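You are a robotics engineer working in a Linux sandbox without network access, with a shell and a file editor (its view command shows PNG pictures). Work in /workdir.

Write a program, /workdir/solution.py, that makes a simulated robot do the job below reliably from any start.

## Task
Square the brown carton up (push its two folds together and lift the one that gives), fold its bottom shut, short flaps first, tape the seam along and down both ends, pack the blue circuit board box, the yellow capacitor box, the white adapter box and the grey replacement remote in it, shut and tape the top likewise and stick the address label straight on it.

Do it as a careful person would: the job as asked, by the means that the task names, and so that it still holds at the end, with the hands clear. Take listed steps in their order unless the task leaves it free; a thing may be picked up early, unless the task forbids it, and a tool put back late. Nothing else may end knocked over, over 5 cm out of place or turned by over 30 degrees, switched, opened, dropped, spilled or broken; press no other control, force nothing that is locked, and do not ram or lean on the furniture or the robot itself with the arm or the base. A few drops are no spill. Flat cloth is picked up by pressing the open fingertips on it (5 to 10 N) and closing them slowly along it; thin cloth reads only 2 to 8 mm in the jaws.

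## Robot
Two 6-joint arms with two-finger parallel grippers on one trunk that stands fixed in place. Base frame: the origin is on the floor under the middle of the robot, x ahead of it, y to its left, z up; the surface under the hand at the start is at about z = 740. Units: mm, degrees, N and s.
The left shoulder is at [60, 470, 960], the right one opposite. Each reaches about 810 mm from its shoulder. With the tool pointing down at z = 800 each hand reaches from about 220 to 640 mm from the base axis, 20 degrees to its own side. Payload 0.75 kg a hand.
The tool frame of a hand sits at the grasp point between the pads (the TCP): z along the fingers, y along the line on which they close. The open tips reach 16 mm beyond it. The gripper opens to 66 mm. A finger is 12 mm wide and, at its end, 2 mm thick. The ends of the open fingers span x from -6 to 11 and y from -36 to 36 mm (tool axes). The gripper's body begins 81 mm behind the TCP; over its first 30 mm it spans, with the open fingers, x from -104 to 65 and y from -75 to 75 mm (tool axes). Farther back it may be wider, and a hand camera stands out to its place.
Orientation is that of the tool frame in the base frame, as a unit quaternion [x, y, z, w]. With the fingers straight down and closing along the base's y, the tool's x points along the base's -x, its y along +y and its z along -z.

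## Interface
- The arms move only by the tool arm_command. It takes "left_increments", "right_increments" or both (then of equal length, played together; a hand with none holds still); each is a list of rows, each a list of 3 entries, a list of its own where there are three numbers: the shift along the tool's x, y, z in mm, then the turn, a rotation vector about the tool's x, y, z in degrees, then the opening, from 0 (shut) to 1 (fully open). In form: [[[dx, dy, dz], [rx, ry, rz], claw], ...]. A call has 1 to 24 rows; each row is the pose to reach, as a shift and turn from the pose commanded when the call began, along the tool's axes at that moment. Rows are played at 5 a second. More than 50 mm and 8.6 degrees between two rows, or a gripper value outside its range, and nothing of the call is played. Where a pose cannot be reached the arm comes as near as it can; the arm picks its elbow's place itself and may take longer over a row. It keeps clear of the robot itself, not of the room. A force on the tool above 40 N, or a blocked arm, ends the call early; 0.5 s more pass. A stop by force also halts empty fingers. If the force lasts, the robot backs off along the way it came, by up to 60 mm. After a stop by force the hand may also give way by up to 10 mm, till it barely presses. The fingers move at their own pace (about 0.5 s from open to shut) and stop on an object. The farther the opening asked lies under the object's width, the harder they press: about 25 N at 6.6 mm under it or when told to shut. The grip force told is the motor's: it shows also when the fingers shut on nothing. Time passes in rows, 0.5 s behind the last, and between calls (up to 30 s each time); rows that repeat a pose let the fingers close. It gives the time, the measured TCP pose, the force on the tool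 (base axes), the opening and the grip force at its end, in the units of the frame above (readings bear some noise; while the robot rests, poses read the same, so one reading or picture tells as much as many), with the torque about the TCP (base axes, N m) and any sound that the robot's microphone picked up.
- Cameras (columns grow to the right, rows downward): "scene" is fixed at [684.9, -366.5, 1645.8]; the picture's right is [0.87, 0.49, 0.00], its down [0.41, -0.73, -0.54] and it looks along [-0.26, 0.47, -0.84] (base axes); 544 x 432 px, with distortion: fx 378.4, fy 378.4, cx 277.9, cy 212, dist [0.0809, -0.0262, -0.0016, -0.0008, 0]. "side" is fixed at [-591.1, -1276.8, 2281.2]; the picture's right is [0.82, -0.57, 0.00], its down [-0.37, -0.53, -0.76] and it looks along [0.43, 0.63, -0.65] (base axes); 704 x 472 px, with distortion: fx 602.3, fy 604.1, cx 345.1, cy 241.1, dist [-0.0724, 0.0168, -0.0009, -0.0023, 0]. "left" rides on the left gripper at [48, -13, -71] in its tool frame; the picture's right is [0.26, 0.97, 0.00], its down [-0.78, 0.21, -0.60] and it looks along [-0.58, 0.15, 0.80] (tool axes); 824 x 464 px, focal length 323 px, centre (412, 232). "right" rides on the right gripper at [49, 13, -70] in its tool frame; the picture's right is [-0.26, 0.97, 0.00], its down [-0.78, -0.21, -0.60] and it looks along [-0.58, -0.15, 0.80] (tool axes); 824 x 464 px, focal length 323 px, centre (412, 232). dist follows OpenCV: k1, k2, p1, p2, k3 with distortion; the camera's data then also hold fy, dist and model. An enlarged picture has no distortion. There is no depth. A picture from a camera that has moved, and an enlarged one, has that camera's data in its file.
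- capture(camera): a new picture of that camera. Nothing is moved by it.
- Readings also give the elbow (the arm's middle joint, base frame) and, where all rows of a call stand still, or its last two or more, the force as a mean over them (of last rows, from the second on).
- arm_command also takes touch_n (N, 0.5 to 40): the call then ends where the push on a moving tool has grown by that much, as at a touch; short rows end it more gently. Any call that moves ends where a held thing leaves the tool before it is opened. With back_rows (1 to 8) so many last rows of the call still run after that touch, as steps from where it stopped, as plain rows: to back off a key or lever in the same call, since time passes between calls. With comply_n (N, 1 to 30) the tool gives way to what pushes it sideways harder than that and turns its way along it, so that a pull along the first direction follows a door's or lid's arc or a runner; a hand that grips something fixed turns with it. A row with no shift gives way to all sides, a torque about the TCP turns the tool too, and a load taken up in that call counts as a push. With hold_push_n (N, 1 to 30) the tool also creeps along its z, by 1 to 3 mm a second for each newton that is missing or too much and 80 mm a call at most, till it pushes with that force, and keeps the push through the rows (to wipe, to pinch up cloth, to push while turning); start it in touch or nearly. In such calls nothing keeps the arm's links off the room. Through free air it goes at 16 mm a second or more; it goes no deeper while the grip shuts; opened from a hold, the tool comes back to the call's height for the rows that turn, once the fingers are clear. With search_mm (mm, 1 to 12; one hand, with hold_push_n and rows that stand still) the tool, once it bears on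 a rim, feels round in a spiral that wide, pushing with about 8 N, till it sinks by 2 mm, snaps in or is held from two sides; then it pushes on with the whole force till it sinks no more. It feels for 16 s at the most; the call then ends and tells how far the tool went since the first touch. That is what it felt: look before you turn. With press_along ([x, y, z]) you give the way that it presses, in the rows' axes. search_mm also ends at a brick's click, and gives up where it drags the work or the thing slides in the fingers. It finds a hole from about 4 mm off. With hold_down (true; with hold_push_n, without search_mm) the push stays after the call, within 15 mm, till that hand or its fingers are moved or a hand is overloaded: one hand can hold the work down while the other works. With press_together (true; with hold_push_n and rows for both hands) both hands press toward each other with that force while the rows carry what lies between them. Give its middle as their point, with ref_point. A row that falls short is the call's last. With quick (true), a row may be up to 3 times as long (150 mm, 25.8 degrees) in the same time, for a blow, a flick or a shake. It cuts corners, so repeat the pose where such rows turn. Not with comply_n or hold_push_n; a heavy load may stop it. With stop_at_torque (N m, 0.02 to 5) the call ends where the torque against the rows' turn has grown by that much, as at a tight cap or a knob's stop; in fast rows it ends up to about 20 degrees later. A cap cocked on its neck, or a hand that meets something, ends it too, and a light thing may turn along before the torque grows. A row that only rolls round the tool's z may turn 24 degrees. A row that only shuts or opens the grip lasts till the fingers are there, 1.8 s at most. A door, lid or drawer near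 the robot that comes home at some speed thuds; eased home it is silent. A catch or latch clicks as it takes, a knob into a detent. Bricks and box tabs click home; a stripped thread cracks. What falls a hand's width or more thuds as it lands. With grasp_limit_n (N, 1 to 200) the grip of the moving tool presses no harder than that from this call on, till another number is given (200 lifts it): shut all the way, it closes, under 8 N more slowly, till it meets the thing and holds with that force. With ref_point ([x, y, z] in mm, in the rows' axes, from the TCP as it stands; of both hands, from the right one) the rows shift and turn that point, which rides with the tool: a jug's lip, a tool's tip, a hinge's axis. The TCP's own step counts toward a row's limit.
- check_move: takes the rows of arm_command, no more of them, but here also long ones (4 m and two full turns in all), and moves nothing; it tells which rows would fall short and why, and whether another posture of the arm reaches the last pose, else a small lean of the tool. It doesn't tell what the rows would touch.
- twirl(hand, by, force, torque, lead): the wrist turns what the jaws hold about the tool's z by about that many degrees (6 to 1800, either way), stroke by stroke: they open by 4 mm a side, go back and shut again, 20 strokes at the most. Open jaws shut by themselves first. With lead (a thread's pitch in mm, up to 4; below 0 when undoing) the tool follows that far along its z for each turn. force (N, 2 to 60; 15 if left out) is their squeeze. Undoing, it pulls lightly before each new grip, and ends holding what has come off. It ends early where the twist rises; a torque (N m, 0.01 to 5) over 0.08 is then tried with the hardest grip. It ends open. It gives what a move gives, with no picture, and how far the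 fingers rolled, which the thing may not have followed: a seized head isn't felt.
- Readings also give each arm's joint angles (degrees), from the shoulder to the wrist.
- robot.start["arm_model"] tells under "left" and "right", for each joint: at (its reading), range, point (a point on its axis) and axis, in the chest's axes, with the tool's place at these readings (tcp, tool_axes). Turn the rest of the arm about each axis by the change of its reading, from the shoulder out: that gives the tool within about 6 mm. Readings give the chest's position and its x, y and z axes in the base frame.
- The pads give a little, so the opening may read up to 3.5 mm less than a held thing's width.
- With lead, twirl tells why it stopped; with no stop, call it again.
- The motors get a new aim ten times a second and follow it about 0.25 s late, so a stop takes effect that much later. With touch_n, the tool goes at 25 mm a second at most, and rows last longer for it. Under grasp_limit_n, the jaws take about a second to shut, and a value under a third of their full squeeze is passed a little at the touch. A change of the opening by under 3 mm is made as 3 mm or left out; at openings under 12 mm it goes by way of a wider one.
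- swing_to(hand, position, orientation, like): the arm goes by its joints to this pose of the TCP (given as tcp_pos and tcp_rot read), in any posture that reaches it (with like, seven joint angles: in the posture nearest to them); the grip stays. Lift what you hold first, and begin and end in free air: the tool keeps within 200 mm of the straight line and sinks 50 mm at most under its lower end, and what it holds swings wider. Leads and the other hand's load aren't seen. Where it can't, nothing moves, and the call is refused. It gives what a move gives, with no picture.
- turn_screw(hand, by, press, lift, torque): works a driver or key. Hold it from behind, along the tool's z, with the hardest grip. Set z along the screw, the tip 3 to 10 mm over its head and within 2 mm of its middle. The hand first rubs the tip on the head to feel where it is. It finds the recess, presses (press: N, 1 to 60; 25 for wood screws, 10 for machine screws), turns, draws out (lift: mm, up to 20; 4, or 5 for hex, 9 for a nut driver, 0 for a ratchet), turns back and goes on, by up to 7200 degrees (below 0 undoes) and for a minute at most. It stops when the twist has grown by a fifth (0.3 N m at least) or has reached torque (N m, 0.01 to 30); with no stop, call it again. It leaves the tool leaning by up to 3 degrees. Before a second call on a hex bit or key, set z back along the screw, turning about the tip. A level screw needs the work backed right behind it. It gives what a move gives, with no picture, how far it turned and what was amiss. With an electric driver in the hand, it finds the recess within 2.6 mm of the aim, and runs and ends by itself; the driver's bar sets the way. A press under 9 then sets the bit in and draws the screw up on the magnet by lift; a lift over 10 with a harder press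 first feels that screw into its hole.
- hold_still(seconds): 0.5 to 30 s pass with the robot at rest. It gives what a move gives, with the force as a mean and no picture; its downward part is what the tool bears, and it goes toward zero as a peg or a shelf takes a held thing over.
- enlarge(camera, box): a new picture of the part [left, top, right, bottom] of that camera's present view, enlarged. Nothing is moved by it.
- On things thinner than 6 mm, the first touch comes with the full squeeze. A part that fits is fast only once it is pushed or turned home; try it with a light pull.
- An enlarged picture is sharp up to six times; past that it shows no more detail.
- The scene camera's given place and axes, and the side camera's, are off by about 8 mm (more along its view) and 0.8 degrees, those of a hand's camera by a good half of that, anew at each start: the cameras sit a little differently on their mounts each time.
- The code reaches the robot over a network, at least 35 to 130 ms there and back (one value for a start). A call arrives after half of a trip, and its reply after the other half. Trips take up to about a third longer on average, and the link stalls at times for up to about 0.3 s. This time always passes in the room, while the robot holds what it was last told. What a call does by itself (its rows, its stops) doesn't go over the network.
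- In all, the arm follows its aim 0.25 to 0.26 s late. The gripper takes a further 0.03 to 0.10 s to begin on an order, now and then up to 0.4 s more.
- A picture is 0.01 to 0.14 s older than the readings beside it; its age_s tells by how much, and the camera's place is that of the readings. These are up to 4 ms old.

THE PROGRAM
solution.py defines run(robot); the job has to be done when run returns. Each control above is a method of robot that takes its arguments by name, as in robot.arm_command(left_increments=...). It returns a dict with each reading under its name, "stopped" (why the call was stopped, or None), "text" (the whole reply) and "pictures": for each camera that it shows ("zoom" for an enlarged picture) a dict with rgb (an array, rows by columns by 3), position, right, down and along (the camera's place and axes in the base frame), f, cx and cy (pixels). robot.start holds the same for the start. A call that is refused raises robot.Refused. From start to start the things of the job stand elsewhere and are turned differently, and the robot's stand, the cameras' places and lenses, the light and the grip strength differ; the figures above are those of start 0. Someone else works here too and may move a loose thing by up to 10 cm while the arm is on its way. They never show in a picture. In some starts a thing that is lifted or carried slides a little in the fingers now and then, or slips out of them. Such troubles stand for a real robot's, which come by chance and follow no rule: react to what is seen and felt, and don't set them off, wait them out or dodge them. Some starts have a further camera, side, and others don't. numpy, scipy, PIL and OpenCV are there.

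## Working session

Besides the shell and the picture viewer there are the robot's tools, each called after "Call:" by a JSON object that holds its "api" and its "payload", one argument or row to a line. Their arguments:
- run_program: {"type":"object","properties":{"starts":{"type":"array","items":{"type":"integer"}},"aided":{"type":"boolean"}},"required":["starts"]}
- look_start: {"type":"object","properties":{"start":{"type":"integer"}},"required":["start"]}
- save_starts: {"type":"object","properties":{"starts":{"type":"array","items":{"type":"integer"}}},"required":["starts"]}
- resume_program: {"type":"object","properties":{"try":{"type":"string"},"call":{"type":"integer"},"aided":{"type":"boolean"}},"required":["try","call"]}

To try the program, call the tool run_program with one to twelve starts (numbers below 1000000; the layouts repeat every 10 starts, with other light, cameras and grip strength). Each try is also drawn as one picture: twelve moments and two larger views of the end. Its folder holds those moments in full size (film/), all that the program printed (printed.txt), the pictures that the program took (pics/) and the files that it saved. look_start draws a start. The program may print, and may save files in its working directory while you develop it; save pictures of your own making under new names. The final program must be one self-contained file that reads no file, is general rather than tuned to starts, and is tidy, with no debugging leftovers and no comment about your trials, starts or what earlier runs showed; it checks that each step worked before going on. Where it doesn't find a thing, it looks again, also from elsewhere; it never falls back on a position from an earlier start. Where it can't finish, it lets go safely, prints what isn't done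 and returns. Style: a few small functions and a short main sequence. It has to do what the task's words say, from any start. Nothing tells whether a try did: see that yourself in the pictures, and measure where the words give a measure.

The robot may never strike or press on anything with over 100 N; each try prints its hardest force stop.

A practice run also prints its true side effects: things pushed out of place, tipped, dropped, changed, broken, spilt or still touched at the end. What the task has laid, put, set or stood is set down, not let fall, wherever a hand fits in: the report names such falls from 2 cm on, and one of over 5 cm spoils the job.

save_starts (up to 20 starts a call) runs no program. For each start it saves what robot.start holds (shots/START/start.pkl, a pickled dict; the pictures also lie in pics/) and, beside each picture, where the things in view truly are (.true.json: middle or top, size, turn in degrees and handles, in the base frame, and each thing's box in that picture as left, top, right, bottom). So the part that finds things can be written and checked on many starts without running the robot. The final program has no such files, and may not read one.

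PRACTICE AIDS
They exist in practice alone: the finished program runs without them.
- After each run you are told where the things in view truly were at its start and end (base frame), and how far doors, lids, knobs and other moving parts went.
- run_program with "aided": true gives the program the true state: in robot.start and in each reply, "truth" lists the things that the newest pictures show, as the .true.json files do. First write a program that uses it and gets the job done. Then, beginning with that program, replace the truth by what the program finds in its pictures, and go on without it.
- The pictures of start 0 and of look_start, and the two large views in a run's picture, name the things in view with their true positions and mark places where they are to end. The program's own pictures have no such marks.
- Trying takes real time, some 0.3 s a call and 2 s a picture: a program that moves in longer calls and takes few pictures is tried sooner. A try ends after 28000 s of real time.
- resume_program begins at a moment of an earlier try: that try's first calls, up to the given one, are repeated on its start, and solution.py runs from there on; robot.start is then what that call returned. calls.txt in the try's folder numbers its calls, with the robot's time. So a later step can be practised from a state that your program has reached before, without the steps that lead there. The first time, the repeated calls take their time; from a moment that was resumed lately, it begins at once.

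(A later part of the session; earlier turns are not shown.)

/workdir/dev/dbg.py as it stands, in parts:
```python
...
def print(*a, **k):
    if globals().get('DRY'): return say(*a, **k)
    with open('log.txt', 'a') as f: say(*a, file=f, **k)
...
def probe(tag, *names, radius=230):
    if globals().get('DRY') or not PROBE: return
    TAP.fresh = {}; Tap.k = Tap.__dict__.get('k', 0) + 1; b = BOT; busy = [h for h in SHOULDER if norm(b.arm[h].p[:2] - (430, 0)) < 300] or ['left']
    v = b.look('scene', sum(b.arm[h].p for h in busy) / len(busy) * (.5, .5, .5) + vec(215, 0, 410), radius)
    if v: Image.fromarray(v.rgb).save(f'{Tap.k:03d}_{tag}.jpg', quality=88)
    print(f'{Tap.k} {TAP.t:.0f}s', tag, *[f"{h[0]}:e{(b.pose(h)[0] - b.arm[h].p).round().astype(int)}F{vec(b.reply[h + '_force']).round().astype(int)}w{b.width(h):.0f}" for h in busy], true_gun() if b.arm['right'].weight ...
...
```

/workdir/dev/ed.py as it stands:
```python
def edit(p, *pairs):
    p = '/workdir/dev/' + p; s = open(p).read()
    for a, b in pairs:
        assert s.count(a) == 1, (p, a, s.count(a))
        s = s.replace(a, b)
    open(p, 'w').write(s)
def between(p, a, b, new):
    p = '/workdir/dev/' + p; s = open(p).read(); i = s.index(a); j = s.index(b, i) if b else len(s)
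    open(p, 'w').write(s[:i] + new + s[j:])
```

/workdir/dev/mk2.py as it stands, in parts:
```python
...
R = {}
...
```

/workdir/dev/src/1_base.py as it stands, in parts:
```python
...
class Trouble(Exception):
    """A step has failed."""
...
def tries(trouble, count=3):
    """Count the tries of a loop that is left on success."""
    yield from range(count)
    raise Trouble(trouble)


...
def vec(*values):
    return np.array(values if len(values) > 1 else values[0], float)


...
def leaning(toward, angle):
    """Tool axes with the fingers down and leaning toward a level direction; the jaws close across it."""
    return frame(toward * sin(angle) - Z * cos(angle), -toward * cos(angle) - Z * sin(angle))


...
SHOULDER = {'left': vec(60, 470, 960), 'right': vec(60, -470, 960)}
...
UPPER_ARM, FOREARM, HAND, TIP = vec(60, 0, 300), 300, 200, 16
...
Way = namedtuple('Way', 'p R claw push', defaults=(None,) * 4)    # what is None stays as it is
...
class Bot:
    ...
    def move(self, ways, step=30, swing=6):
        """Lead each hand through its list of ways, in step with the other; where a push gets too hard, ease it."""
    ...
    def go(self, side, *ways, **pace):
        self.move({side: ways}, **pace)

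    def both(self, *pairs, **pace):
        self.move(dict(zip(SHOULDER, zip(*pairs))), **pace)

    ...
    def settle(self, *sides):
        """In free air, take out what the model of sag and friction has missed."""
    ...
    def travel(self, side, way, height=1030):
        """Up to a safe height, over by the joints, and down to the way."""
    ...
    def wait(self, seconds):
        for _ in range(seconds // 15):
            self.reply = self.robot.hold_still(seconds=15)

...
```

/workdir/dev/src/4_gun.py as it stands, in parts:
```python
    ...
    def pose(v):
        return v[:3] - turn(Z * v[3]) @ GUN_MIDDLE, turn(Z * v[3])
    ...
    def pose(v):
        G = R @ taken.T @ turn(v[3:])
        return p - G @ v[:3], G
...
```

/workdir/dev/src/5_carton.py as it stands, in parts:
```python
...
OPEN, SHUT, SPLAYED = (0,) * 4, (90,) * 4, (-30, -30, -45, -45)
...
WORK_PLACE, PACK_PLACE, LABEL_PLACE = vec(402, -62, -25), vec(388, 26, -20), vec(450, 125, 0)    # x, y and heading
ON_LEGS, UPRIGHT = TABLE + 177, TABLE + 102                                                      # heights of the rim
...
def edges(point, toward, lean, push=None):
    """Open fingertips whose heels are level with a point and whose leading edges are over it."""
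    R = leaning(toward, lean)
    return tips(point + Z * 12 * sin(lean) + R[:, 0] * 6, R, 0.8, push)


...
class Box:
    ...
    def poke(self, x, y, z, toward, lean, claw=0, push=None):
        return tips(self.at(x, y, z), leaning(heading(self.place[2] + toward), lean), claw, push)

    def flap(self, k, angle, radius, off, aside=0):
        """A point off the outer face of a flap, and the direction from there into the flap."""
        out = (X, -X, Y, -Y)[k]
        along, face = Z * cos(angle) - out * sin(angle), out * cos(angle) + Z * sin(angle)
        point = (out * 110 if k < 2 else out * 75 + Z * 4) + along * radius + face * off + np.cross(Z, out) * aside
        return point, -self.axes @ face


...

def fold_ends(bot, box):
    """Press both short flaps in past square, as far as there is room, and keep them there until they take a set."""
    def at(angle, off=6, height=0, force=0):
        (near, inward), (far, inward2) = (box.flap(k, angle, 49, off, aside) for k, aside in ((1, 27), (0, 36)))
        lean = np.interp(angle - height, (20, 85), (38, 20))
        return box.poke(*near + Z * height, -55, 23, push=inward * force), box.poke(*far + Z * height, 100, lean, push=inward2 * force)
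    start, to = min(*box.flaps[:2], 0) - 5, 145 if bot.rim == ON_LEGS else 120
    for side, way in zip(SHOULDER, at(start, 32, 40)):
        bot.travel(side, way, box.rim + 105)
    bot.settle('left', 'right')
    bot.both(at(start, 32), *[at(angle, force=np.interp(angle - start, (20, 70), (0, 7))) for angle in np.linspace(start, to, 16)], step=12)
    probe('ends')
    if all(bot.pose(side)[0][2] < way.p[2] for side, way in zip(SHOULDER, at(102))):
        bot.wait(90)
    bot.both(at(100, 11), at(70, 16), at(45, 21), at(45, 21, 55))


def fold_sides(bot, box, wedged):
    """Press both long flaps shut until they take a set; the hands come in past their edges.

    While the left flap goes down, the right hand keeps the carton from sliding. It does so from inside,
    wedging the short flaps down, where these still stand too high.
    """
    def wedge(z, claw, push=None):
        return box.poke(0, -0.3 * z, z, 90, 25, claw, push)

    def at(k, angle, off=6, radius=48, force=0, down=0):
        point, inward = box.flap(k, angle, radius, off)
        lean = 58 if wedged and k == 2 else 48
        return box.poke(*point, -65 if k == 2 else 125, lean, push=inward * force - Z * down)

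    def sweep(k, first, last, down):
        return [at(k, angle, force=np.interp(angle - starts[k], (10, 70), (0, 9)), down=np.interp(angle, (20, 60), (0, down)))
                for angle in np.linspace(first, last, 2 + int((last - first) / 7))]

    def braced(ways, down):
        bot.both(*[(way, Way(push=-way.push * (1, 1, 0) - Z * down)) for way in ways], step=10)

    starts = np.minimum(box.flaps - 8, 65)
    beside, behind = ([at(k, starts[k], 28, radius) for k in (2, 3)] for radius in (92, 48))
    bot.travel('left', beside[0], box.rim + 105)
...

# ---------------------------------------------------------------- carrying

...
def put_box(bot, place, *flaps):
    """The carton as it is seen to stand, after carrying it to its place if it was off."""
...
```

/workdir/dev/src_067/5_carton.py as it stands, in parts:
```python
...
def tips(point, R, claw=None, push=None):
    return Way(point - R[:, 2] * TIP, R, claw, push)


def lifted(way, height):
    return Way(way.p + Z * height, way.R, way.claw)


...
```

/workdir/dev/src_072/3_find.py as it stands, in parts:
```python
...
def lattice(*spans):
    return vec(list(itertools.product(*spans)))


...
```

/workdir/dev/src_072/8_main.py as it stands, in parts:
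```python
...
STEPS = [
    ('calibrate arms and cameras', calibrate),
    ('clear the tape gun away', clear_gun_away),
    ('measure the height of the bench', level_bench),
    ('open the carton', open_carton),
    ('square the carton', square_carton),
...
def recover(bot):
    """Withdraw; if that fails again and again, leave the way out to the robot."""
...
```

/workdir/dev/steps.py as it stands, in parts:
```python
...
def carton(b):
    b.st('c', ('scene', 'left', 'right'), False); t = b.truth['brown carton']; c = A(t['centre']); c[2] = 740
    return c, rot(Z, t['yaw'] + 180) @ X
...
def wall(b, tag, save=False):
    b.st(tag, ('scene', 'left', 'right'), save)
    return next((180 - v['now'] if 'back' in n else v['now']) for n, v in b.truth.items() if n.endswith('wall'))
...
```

```bash
cd /workdir/dev; python3 - <<'E'
from ed import *
between('src/5_carton.py', 'def fold_ends', '# ---------------------------------------------------------------- carrying', '''def fold_ends(bot, box):
    """Press both short flaps in past square, as far as there is room, and keep them there until they take a set."""
    def at(angle, off=6, height=0, force=0):
        (near, inward), (far, inward2) = (box.flap(k, angle, 49, off, aside) for k, aside in ((1, 27), (0, 36)))
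        toward, lean = np.interp(angle, (115, 140), (-55, -85)), np.interp(angle - height, (20, 85), (38, 20))
        return box.poke(*near + Z * height, toward, 23, push=inward * force), box.poke(*far + Z * height, 100, lean, push=inward2 * force)
    start, to = min(*box.flaps[:2], 0) - 5, 145 if bot.rim == ON_LEGS else 120
    for side, way in zip(SHOULDER, at(start, 32, 40)):
        bot.travel(side, way, box.rim + 105)
    bot.settle('left', 'right')
    bot.both(at(start, 32), *[at(angle, force=np.interp(angle - start, (20, 70), (0, 7))) for angle in np.linspace(start, to, 16)], step=12)
    probe('ends')
    if all(bot.pose(side)[0][2] < way.p[2] for side, way in zip(SHOULDER, at(102))):
        bot.wait(90)
    bot.both(at(100, 11), at(70, 16), at(45, 21), at(45, 21, 55))


def fold_sides(bot, box, wedged):
    """Press the long flaps shut until they take a set; the hands come in past their edges.

    The light carton gives way unless it is pushed from both sides: so the flaps go down together, or one goes against
    a hand on the other wall. Where the short flaps stand too high, the right jaws wedge them down under the left flap.
    """
    def wedge(z, claw, push=None):
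        return box.poke(0, -0.3 * z, z, 90, 25, claw, push)

    def at(k, angle, off=6, radius=48, force=0, down=0):
        point, inward = box.flap(k, angle, radius, off)
        lean = 58 if wedged and k == 2 else 48
        return box.poke(*point, -65 if k == 2 else 125, lean, push=inward * force - Z * down)

    def sweep(k, angles, down):
        return [at(k, angle, force=np.interp(angle - starts[k], (10, 70), (0, 9)), down=np.interp(angle, (20, 60), (0, down)))
                for angle in angles]

    def against(way, down=0):
        return Way(push=-way.push * (1, 1, 0) - Z * down)

    starts = box.flaps - 8
    beside, behind = ([at(k, starts[k], 28, radius) for k in (2, 3)] for radius in (92, 48))
    bot.travel('left', beside[0], box.rim + 105)
    bot.travel('right', wedge(60, 0.6) if wedged else beside[1], box.rim + 105)
    bot.settle('left', 'right')
    if wedged:
        bot.both((behind[0], wedge(12, 0.6)), (Way(), Way(claw=1)), (Way(), Way()), step=10)
        bot.go('right', wedge(-22, 1, -Z * 6), step=4)
        probe('wedge')
        bot.both(*[(way, against(way, 6)) for way in sweep(2, np.linspace(starts[2], 68, 14), 5)], step=10)
        probe('l68')
        bot.go('right', wedge(-22, 0.3), Way(), wedge(90, 0.3), step=15)
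        bot.go('left', *sweep(2, np.linspace(68, 90, 5), 5), step=10)
        bot.go('right', Way(bot.arm['right'].p - box.y * 140 + Z * 30, claw=0), beside[1], behind[1])
        probe('behind')
        bot.go('right', *sweep(3, np.linspace(starts[3], 90, 14), 3), step=10)
    else:
        if bot.rim == ON_LEGS and (np.ptp(starts[2:]) > 30 or FORCE):
            (k, _), (hand, other) = ((2, 3), SHOULDER) if starts[2] < starts[3] or FORCE else ((3, 2), reversed(SHOULDER))
            brace = [at(_, 0, off, radius) for off, radius in ((37, 46), (25, -9), (6, -14))]
            bot.go(other, *brace, step=10)
            bot.go(hand, behind[k - 2], step=10)
            for way in [sweep(k, np.linspace(starts[k], 90, 14), 3)]:
                bot.move({hand: way, other: [against(w) for w in way]}, step=10)
            probe('one')
            if FORCE: raise Trouble('stop')
        turns = np.linspace(0, 90 - min(starts[2:]), 14)
        bot.both(behind, *zip(*[sweep(k, np.minimum(starts[k] + turns, 90), 3) for k in (2, 3)]), step=10)
    probe('both')
    if all(bot.pose(side)[0][2] < at(k, 70).p[2] for side, k in zip(SHOULDER, (2, 3))):
        bot.wait(30)
    bot.both((at(2, 60, 16), at(3, 60, 16)), [lifted(at(k, 30, 40), 70) for k in (2, 3)])


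def fold_flaps(bot):
    """Fold the short flaps and then the long ones until all are seen to stay down; returns the carton."""
    end, _, side, _ = OPEN if bot.rim == ON_LEGS else SPLAYED
    states = lattice((end, 80), (side, 50), (side, 50))[:, [0, 0, 1, 2]]
    for k in tries('the flaps do not stay folded', 6):
        box = put_box(bot, WORK_PLACE, SHUT, *states)
        ends, sides = np.split(box.flaps > 28, 2)
        if min(box.flaps[2:]) > 40:
            return box
        if sides.any() or (k > 0 and ends.all()):
            fold_sides(bot, box, not sides.any() and (k > 1 or bot.rim == UPRIGHT))
        else:
            fold_ends(bot, box)


''')
E
cat > x5.py <<'E'
FORCE = True
def test(bot):
    box = put_box(bot, WORK_PLACE, OPEN); fold_ends(bot, box)
    box = put_box(bot, WORK_PLACE, (80, 80, 0, 0))
    try: fold_sides(bot, box, False)
    except Trouble: pass
    recover(bot)
    bot.travel('left', tips(vec(330, 570, 950), leaning(Y, 50), 0), 1000); bot.settle('left')
    for y in range(610, 681, 10):
        bot.go('left', tips(vec(330, y, 950), leaning(Y, 50), 0), step=5); p, R = bot.pose('left'); print('wall', y, p + R[:, 2] * TIP, vec(bot.reply['left_force']))
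        if (p + R[:, 2] * TIP)[1] < y - 12: break
STAGES = [s[1:] for s in STEPS[:6]] + [(test,)]
E
./mk2.py x5.py 073_start35:6 073_start28:6 073_start23:6 072_start26:6
```

```text
resume 073_start35 call 233 stage 6
resume 073_start28 call 232 stage 6
resume 073_start23 call 233 stage 6
resume 072_start26 call 236 stage 6
```

```bash
cd /workdir/dev; ls; wc -l src/*
```

```text
al.py
al2.py
ana1.py
ana2.py
ba.py
ba2.py
ba3.py
c1.py
cal.py
cal2.py
cal3.py
cal4.py
cal5.py
crop.py
dbg.py
des.py
dry.py
dry2.py
e1.py
e10.py
e11.py
e12.py
e13.py
e2.py
e3.py
e4.py
e5.py
e6.py
e7.py
e8.py
e9.py
ed.py
fakes.py
g1.py
g2.py
g3.py
g4.py
gunfit.py
gunfit2.py
lay.py
lg.py
lib.py
lib1.py
mk.py
mk.sh
mk2.py
mont.py
off.py
off2.py
raw.py
s1.py
s2.py
sh.py
src
src_067
src_068
src_071
src_072
steps.py
t1.py
t2.py
t3.py
t4.py
t5.py
t6.py
t7.py
t8.py
t9.py
vis.py
x1.py
x2.py
x3.py
x4.py
x5.py
zm.py
  335 src/1_base.py
  135 src/2_see.py
  144 src/3_find.py
  137 src/4_gun.py
  365 src/5_carton.py
   82 src/6_tape.py
  212 src/7_pack.py
   74 src/8_main.py
 1484 total
```

```bash
cd /workdir/dev; cat src/1_base.py
```

```text
"""Squares up a flat carton, shuts and tapes its bottom, packs it, shuts and tapes its top and labels it.

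Units are mm, degrees, N and s; poses are in the base frame. The arms and cameras are first calibrated
against each other. Every later step finds its work in fresh pictures and is checked before the next.
"""
import contextlib
import itertools
import re
from collections import namedtuple

import cv2
import numpy as np
from numpy.linalg import norm
from scipy.optimize import least_squares
from scipy.spatial.transform import Rotation

X, Y, Z = np.eye(3)
TABLE = 740


class Trouble(Exception):
    """A step has failed."""


class Missing(Trouble):
    """A thing is not found on the bench."""


def tries(trouble, count=3):
    """Count the tries of a loop that is left on success."""
    yield from range(count)
    raise Trouble(trouble)


# ---------------------------------------------------------------- geometry

def vec(*values):
    return np.array(values if len(values) > 1 else values[0], float)


def unit(v):
    return v / norm(v)


def sin(angle):
    return np.sin(np.radians(angle))


def cos(angle):
    return np.cos(np.radians(angle))


def turn(rotvec):
    return Rotation.from_rotvec(rotvec, degrees=True).as_matrix()


def rotvec(R):
    return Rotation.from_matrix(R).as_rotvec(degrees=True)


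def heading(azimuth):
    return vec(cos(azimuth), sin(azimuth), 0)


def azimuth(v):
    return np.degrees(np.arctan2(v[1], v[0]))


def frame(z, x):
    """Axes with the given z, and x as near as can be to the given one."""
    y = unit(np.cross(z, x))
    return np.column_stack([np.cross(y, unit(z)), y, unit(z)])


def leaning(toward, angle):
    """Tool axes with the fingers down and leaning toward a level direction; the jaws close across it."""
    return frame(toward * sin(angle) - Z * cos(angle), -toward * cos(angle) - Z * sin(angle))


# ---------------------------------------------------------------- arms

SHOULDER = {'left': vec(60, 470, 960), 'right': vec(60, -470, 960)}
MIRROR = {'left': vec(-1, 1, 1, -1, 1, -1), 'right': np.ones(6)}
UPPER_ARM, FOREARM, HAND, TIP = vec(60, 0, 300), 300, 200, 16
LOWEST, HIGHEST = vec(-175, -104, 2, -175, 0, -175), vec(175, 70, 178, 175, 126, 175)
STIFFNESS = vec(2.7, 4.6, 4.0, 1.3, 4.0, 0.25)    # N m per degree
JAWS = 66

Way = namedtuple('Way', 'p R claw push', defaults=(None,) * 4)    # what is None stays as it is


def lifted(way, height):
    return Way(way.p + Z * height, way.R, way.claw)


def backed(way, distance):
    return Way(way.p - way.R[:, 2] * distance, way.R, way.claw)


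def tips(point, R, claw=None, push=None):
    """The way that has the fingers' very ends at a point."""
    return Way(point - R[:, 2] * TIP, R, claw, push)


def forward(side, q):
    """The joints' places and axes, and the tool's place and axes, at joint angles q."""
    places, axes, p, R = [], [], SHOULDER[side], np.eye(3)
    links = (0 * Z, UPPER_ARM, 0 * Z, FOREARM * Z, 0 * Z, HAND * Z)
    for angle, axis, link in zip(q, vec(Z, Y, Y, Z, Y, Z) * MIRROR[side][:, None], links):
        places.append(p)
        axes.append(R @ axis)
        R = R @ turn(axis * angle)
        p = p + R @ link
    return vec(places), vec(axes), p, R


def inverse(side, p, R):
    """Joint angles, elbow up and wrist bent forward, for a pose of the tool; the arm stretches if it is too far."""
    def corner(a, b, opposite):
        return np.degrees(np.arccos(np.clip((a * a + b * b - opposite ** 2) / (2 * a * b), -1, 1)))
    wrist, upper, bent = p - R[:, 2] * HAND - SHOULDER[side], norm(UPPER_ARM), azimuth(UPPER_ARM[[2, 0]])
    q1 = azimuth(wrist)
    q2 = azimuth((wrist[2], norm(wrist[:2]))) - corner(upper, norm(wrist), FOREARM) - bent
    q3 = 180 - corner(upper, FOREARM, norm(wrist)) + bent
    M = (turn(Z * q1) @ turn(Y * (q2 + q3))).T @ R
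    return vec(q1, q2, q3, azimuth(M[:, 2]), azimuth((M[2, 2], norm(M[2, :2]))), azimuth(M[2] * (-1, 1, 1))) * MIRROR[side]


def true_pose(side, q, fault):
    """Where the tool is when the motors read q; fault holds the joints' offsets and the shoulder's shift and tilt."""
    p, R = forward(side, q + fault[:6])[2:]
    tilt = turn([*fault[9:11], 0])
    return SHOULDER[side] + fault[6:9] + tilt @ (p - SHOULDER[side]), tilt @ R


class Arm:
    """What one arm has been asked to do, and the order that makes its soft joints do that."""

    def __init__(self, side):
        self.side, self.fault, self.claw = side, np.zeros(17), 1
        self.weight, self.lever = 0, np.zeros(3)    # of a held tool, and from the hand to where that tool works
        self.source = None                          # the way at which a held thing was picked up
        self.adrift = False                         # a row has fallen short, so the robot's aim is not known

    def restart(self, q, sent):
        self.q, self.sent, self.push = q, sent, np.zeros(3)
        self.p, self.R = true_pose(self.side, q, self.fault)
        self.sense, self.trim = np.zeros(6), np.zeros(6)

    def joints(self, p, R):
        back, base = turn([*self.fault[9:11], 0]).T, SHOULDER[self.side]
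        return inverse(self.side, base + back @ (p - base - self.fault[6:9]), back @ R) - self.fault[:6]

    def order(self, p, R, claw, push, share):
        """The pose to command so that the tool gets to p, R and pushes there, given sag and friction."""
        q = self.joints(p, R)
        if np.abs(q - self.q).max() > 60 or (q < LOWEST - 8).any() or (q > HIGHEST + 8).any():
            raise Trouble(f'the {self.side} hand cannot reach {p.round()}')
        self.sense = np.clip(self.sense + (q - self.q) / 0.15, -1, 1)
        self.p, self.R, self.q, self.claw, self.push = p, R, q, claw, push
        places, axes, tool, _ = forward(self.side, q)
        spans = np.diff([*places[[1, 2, 4]], tool], axis=0) @ heading(azimuth(places[4] - places[0])) / 300
        sag = vec(0, 0.15 + spans @ (0.98, 0.7, 0.38), 0.28, 0, 0, 0)
        friction = vec(0.16, max(0.4, 0.6 + spans @ (0.36, 0.29, 0)), 0.42, 0.17, 0.24, 0.17)
        moments = np.cross(tool + R @ self.lever - places, push * share) + np.cross(tool - places, Z * self.weight)
        aim = q - sag + 0.9 * friction * self.sense + self.trim + (moments * axes).sum(1) / 1000 / STIFFNESS
        return (*forward(self.side, np.clip(aim, LOWEST + 1, HIGHEST - 1))[2:], claw)


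def between(start, end, k):
    return start[0] + (end[0] - start[0]) * k, start[1] @ turn(rotvec(start[1].T @ end[1]) * k)


def steps_needed(start, end, shift, angle):
    return int(max(norm(end[0] - start[0]) / shift, norm(rotvec(start[1].T @ end[1])) / angle)) + 1


class Bot:
    """Moves the hands by true poses and takes calibrated pictures."""

    def __init__(self, robot):
        self.robot, self.reply, self.scene_fault = robot, robot.start, np.zeros(6)
        self.gun = self.gun_home = None               # where the tape gun lies, and where it belongs
        self.taken = self.grip = None                 # how it was taken, and how it now sits in the hand
        self.place, self.rim = WORK_PLACE, ON_LEGS    # where the standing carton was left
        self.feeder = None                            # the middle and axes of the label on its feeder
        self.arm = {side: Arm(side) for side in SHOULDER}
        self.restart()
        self.lens = {name: View(robot.start['pictures'][name]) for name in ('scene', *SHOULDER)}
        for side, arm in self.arm.items():
            self.lens[side] = self.lens[side].seen_from(*arm.sent)

    def restart(self):
        for side, arm in self.arm.items():
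            R = Rotation.from_quat(self.reply[side + '_tcp_rot']).as_matrix()
            arm.restart(self.angles(side), (vec(self.reply[side + '_tcp_pos']), R))

    def angles(self, side):
        return np.delete(self.reply[side + '_joint angles'], 2)

    def pose(self, side):
        return true_pose(side, self.angles(side), self.arm[side].fault)

    def width(self, side):
        return self.reply[side + '_width']

    def move(self, ways, step=30, swing=6):
        """Lead each hand through its list of ways, in step with the other; where a push gets too hard, ease it."""
        arms, legs = [self.arm[side] for side in ways], list(zip(*ways.values()))
        for share in (1, 0.5, 0):
            rows, ends = self.plan(arms, legs, share, step, swing)
            done = self.play(arms, rows)
            if done == len(rows):
                return
            legs = ends[done][0]
            if not ends[done][1] or 'force' not in self.reply['stopped']:
                break
        raise Trouble(self.reply['stopped'].split(';')[0])

    def plan(self, arms, legs, share, step, swing):
        """The rows of orders, and for each the legs that are left and whether a push is meant there."""
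        rows, ends = [[arm.sent for arm in arms]], []
        for n, leg in enumerate(legs):
            starts = [Way(arm.p, arm.R, arm.claw, arm.push) for arm in arms]
            idle = [start if way.p is None else start._replace(push=0 * Z) for start, way in zip(starts, leg)]
            goals = [Way(*(old if new is None else new for old, new in zip(*pair))) for pair in zip(idle, leg)]
            count = max(max(steps_needed(a, b, step, swing), int(norm(b.push - a.push) / 4)) for a, b in zip(starts, goals))
            for k in np.arange(1, count + 1) / count:
                last = rows[-1]
                orders = [arm.order(*between(a, b, k), b.claw, a.push + (b.push - a.push) * k, share)
                          for arm, a, b in zip(arms, starts, goals)]
                parts = max(steps_needed(a, b, 49, 8.5) for a, b in zip(last, orders))
                rows += [[(*between(a, b, (i + 1) / parts), b[2]) for a, b in zip(last, orders)] for i in range(parts)]
                ends += [([goals] + legs[n + 1:], any(way.push.any() for way in starts + goals))] * parts
        return rows[1:], ends

    def play(self, arms, rows):
        """The number of rows that were played to their end."""
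        for first in range(0, len(rows), 24):
            increments, batch = {}, rows[first:first + 24]
            for arm, poses in zip(arms, zip(*batch)):
                p0, R0 = arm.sent
                increments[arm.side + '_increments'] = [
                    [((p - p0) @ R0).tolist(), rotvec(R0.T @ R).tolist(), float(claw)] for p, R, claw in poses]
            self.reply = self.robot.arm_command(**increments)
            for arm, pose in zip(arms, batch[-1]):
                arm.sent = pose[:2]
                arm.adrift |= arm.side + ' hand out of reach' in self.reply['text']
            if self.reply['stopped']:
                self.restart()
                row = re.search(r'row (\d+)', self.reply['stopped'])
                return min(first + (int(row[1]) if row else 24), len(rows)) - 1
        return len(rows)

    def go(self, side, *ways, **pace):
        self.move({side: ways}, **pace)

    def both(self, *pairs, **pace):
        self.move(dict(zip(SHOULDER, zip(*pairs))), **pace)

    def shift(self, side, *shifts, **pace):
        self.go(side, *[Way(self.arm[side].p + shift) for shift in shifts], **pace)

    def grasp(self, side, claw=0):
        """Shut or open the jaws, and tell how far apart they end."""
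        self.go(side, Way(claw=claw), *[Way()] * 4)
        return self.width(side)

    def settle(self, *sides):
        """In free air, take out what the model of sag and friction has missed."""
        for side in sides * 2:
            arm = self.arm[side]
            if norm(self.pose(side)[0] - arm.p) > 1.5:
                miss = arm.q - self.angles(side)
                clear = np.abs(miss) > 0.1
                arm.trim = np.clip(arm.trim + clear * miss * np.where(miss * arm.sense > 0, 1, 0.3), -2, 2)
                arm.sense = np.where(clear, np.sign(miss), arm.sense)
                self.go(side, Way())

    def travel(self, side, way, height=1030):
        """Up to a safe height, over by the joints, and down to the way."""
        def raised(p, R):
            p = vec(p[0], p[1], max(p[2], height))
            wrist = p - R[:, 2] * HAND - SHOULDER[side]
            return p - heading(azimuth(wrist)) * max(0, norm(wrist[:2]) - np.sqrt(565 ** 2 - wrist[2] ** 2)), R
        arm = self.arm[side]
        q0, q1 = arm.joints(*raised(arm.p, arm.R)), arm.joints(*raised(way.p, way.R))
        shares = np.linspace(0, 1, int(np.abs(q1 - q0).max() / 5) + 2)
        over = [Way(*raised(*true_pose(side, q0 + (q1 - q0) * k, arm.fault))) for k in shares]
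        arm.trim = np.zeros(6)
        self.go(side, *over, Way(claw=way.claw), step=40, swing=8)
        if arm.adrift:
            self.swing(side, arm.q)
        self.go(side, way, step=40, swing=8)

    def swing(self, side, q):
        """Let the robot find its own way to a posture."""
        p, R = forward(side, q)[2:]
        self.reply = self.robot.swing_to(hand=side, position=p.tolist(), orientation=Rotation.from_matrix(R).as_quat().tolist(),
                                         like=np.insert(q, 2, 0).tolist())
        self.arm[side].restart(q, (p, R))
        self.arm[side].adrift = False

    def wait(self, seconds):
        for _ in range(seconds // 15):
            self.reply = self.robot.hold_still(seconds=15)

    def level(self, height):
        """The calibration leaves all heights open by a common amount; take that much off them."""
        self.scene_fault[2] -= height
        for arm in self.arm.values():
            arm.fault[8] -= height
            arm.p = arm.p - Z * height

    def camera(self, name, q=None):
        """Where a camera is told to be and where it truly is, both as a frame that its lens is fixed in."""
        if name == 'scene':
            told = self.lens[name].place
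            return (told, np.eye(3)), (told + self.scene_fault[:3], turn(self.scene_fault[3:]))
        q, fault = self.angles(name) if q is None else q, self.arm[name].fault
        p, R = true_pose(name, q, fault)
        return forward(name, q)[2:], (p + R @ fault[11:14], R @ turn(fault[14:]))

    def look(self, name, middle, radius):
        """An enlarged view of a ball in space, or None if that camera does not see its middle."""
        told, true = self.camera(name)
        lens = self.lens[name] if name == 'scene' else self.lens[name].moved_to(*true)
        size = vec(lens.rgb.shape[1::-1])
        spot, depth = lens.project(middle), lens.depth(middle)
        if depth < 30 or (spot < 0).any() or (spot > size).any():
            return None
        half = np.clip(lens.f * radius / depth, size[0] / 12, size / 2)
        spot = np.clip(spot, half, size - half)
        box = [int(v) for v in (*(spot - half), *(spot + half))]
        return View(self.robot.enlarge(camera=name, box=box)['pictures']['zoom']).seen_from(*told).moved_to(*true)
```

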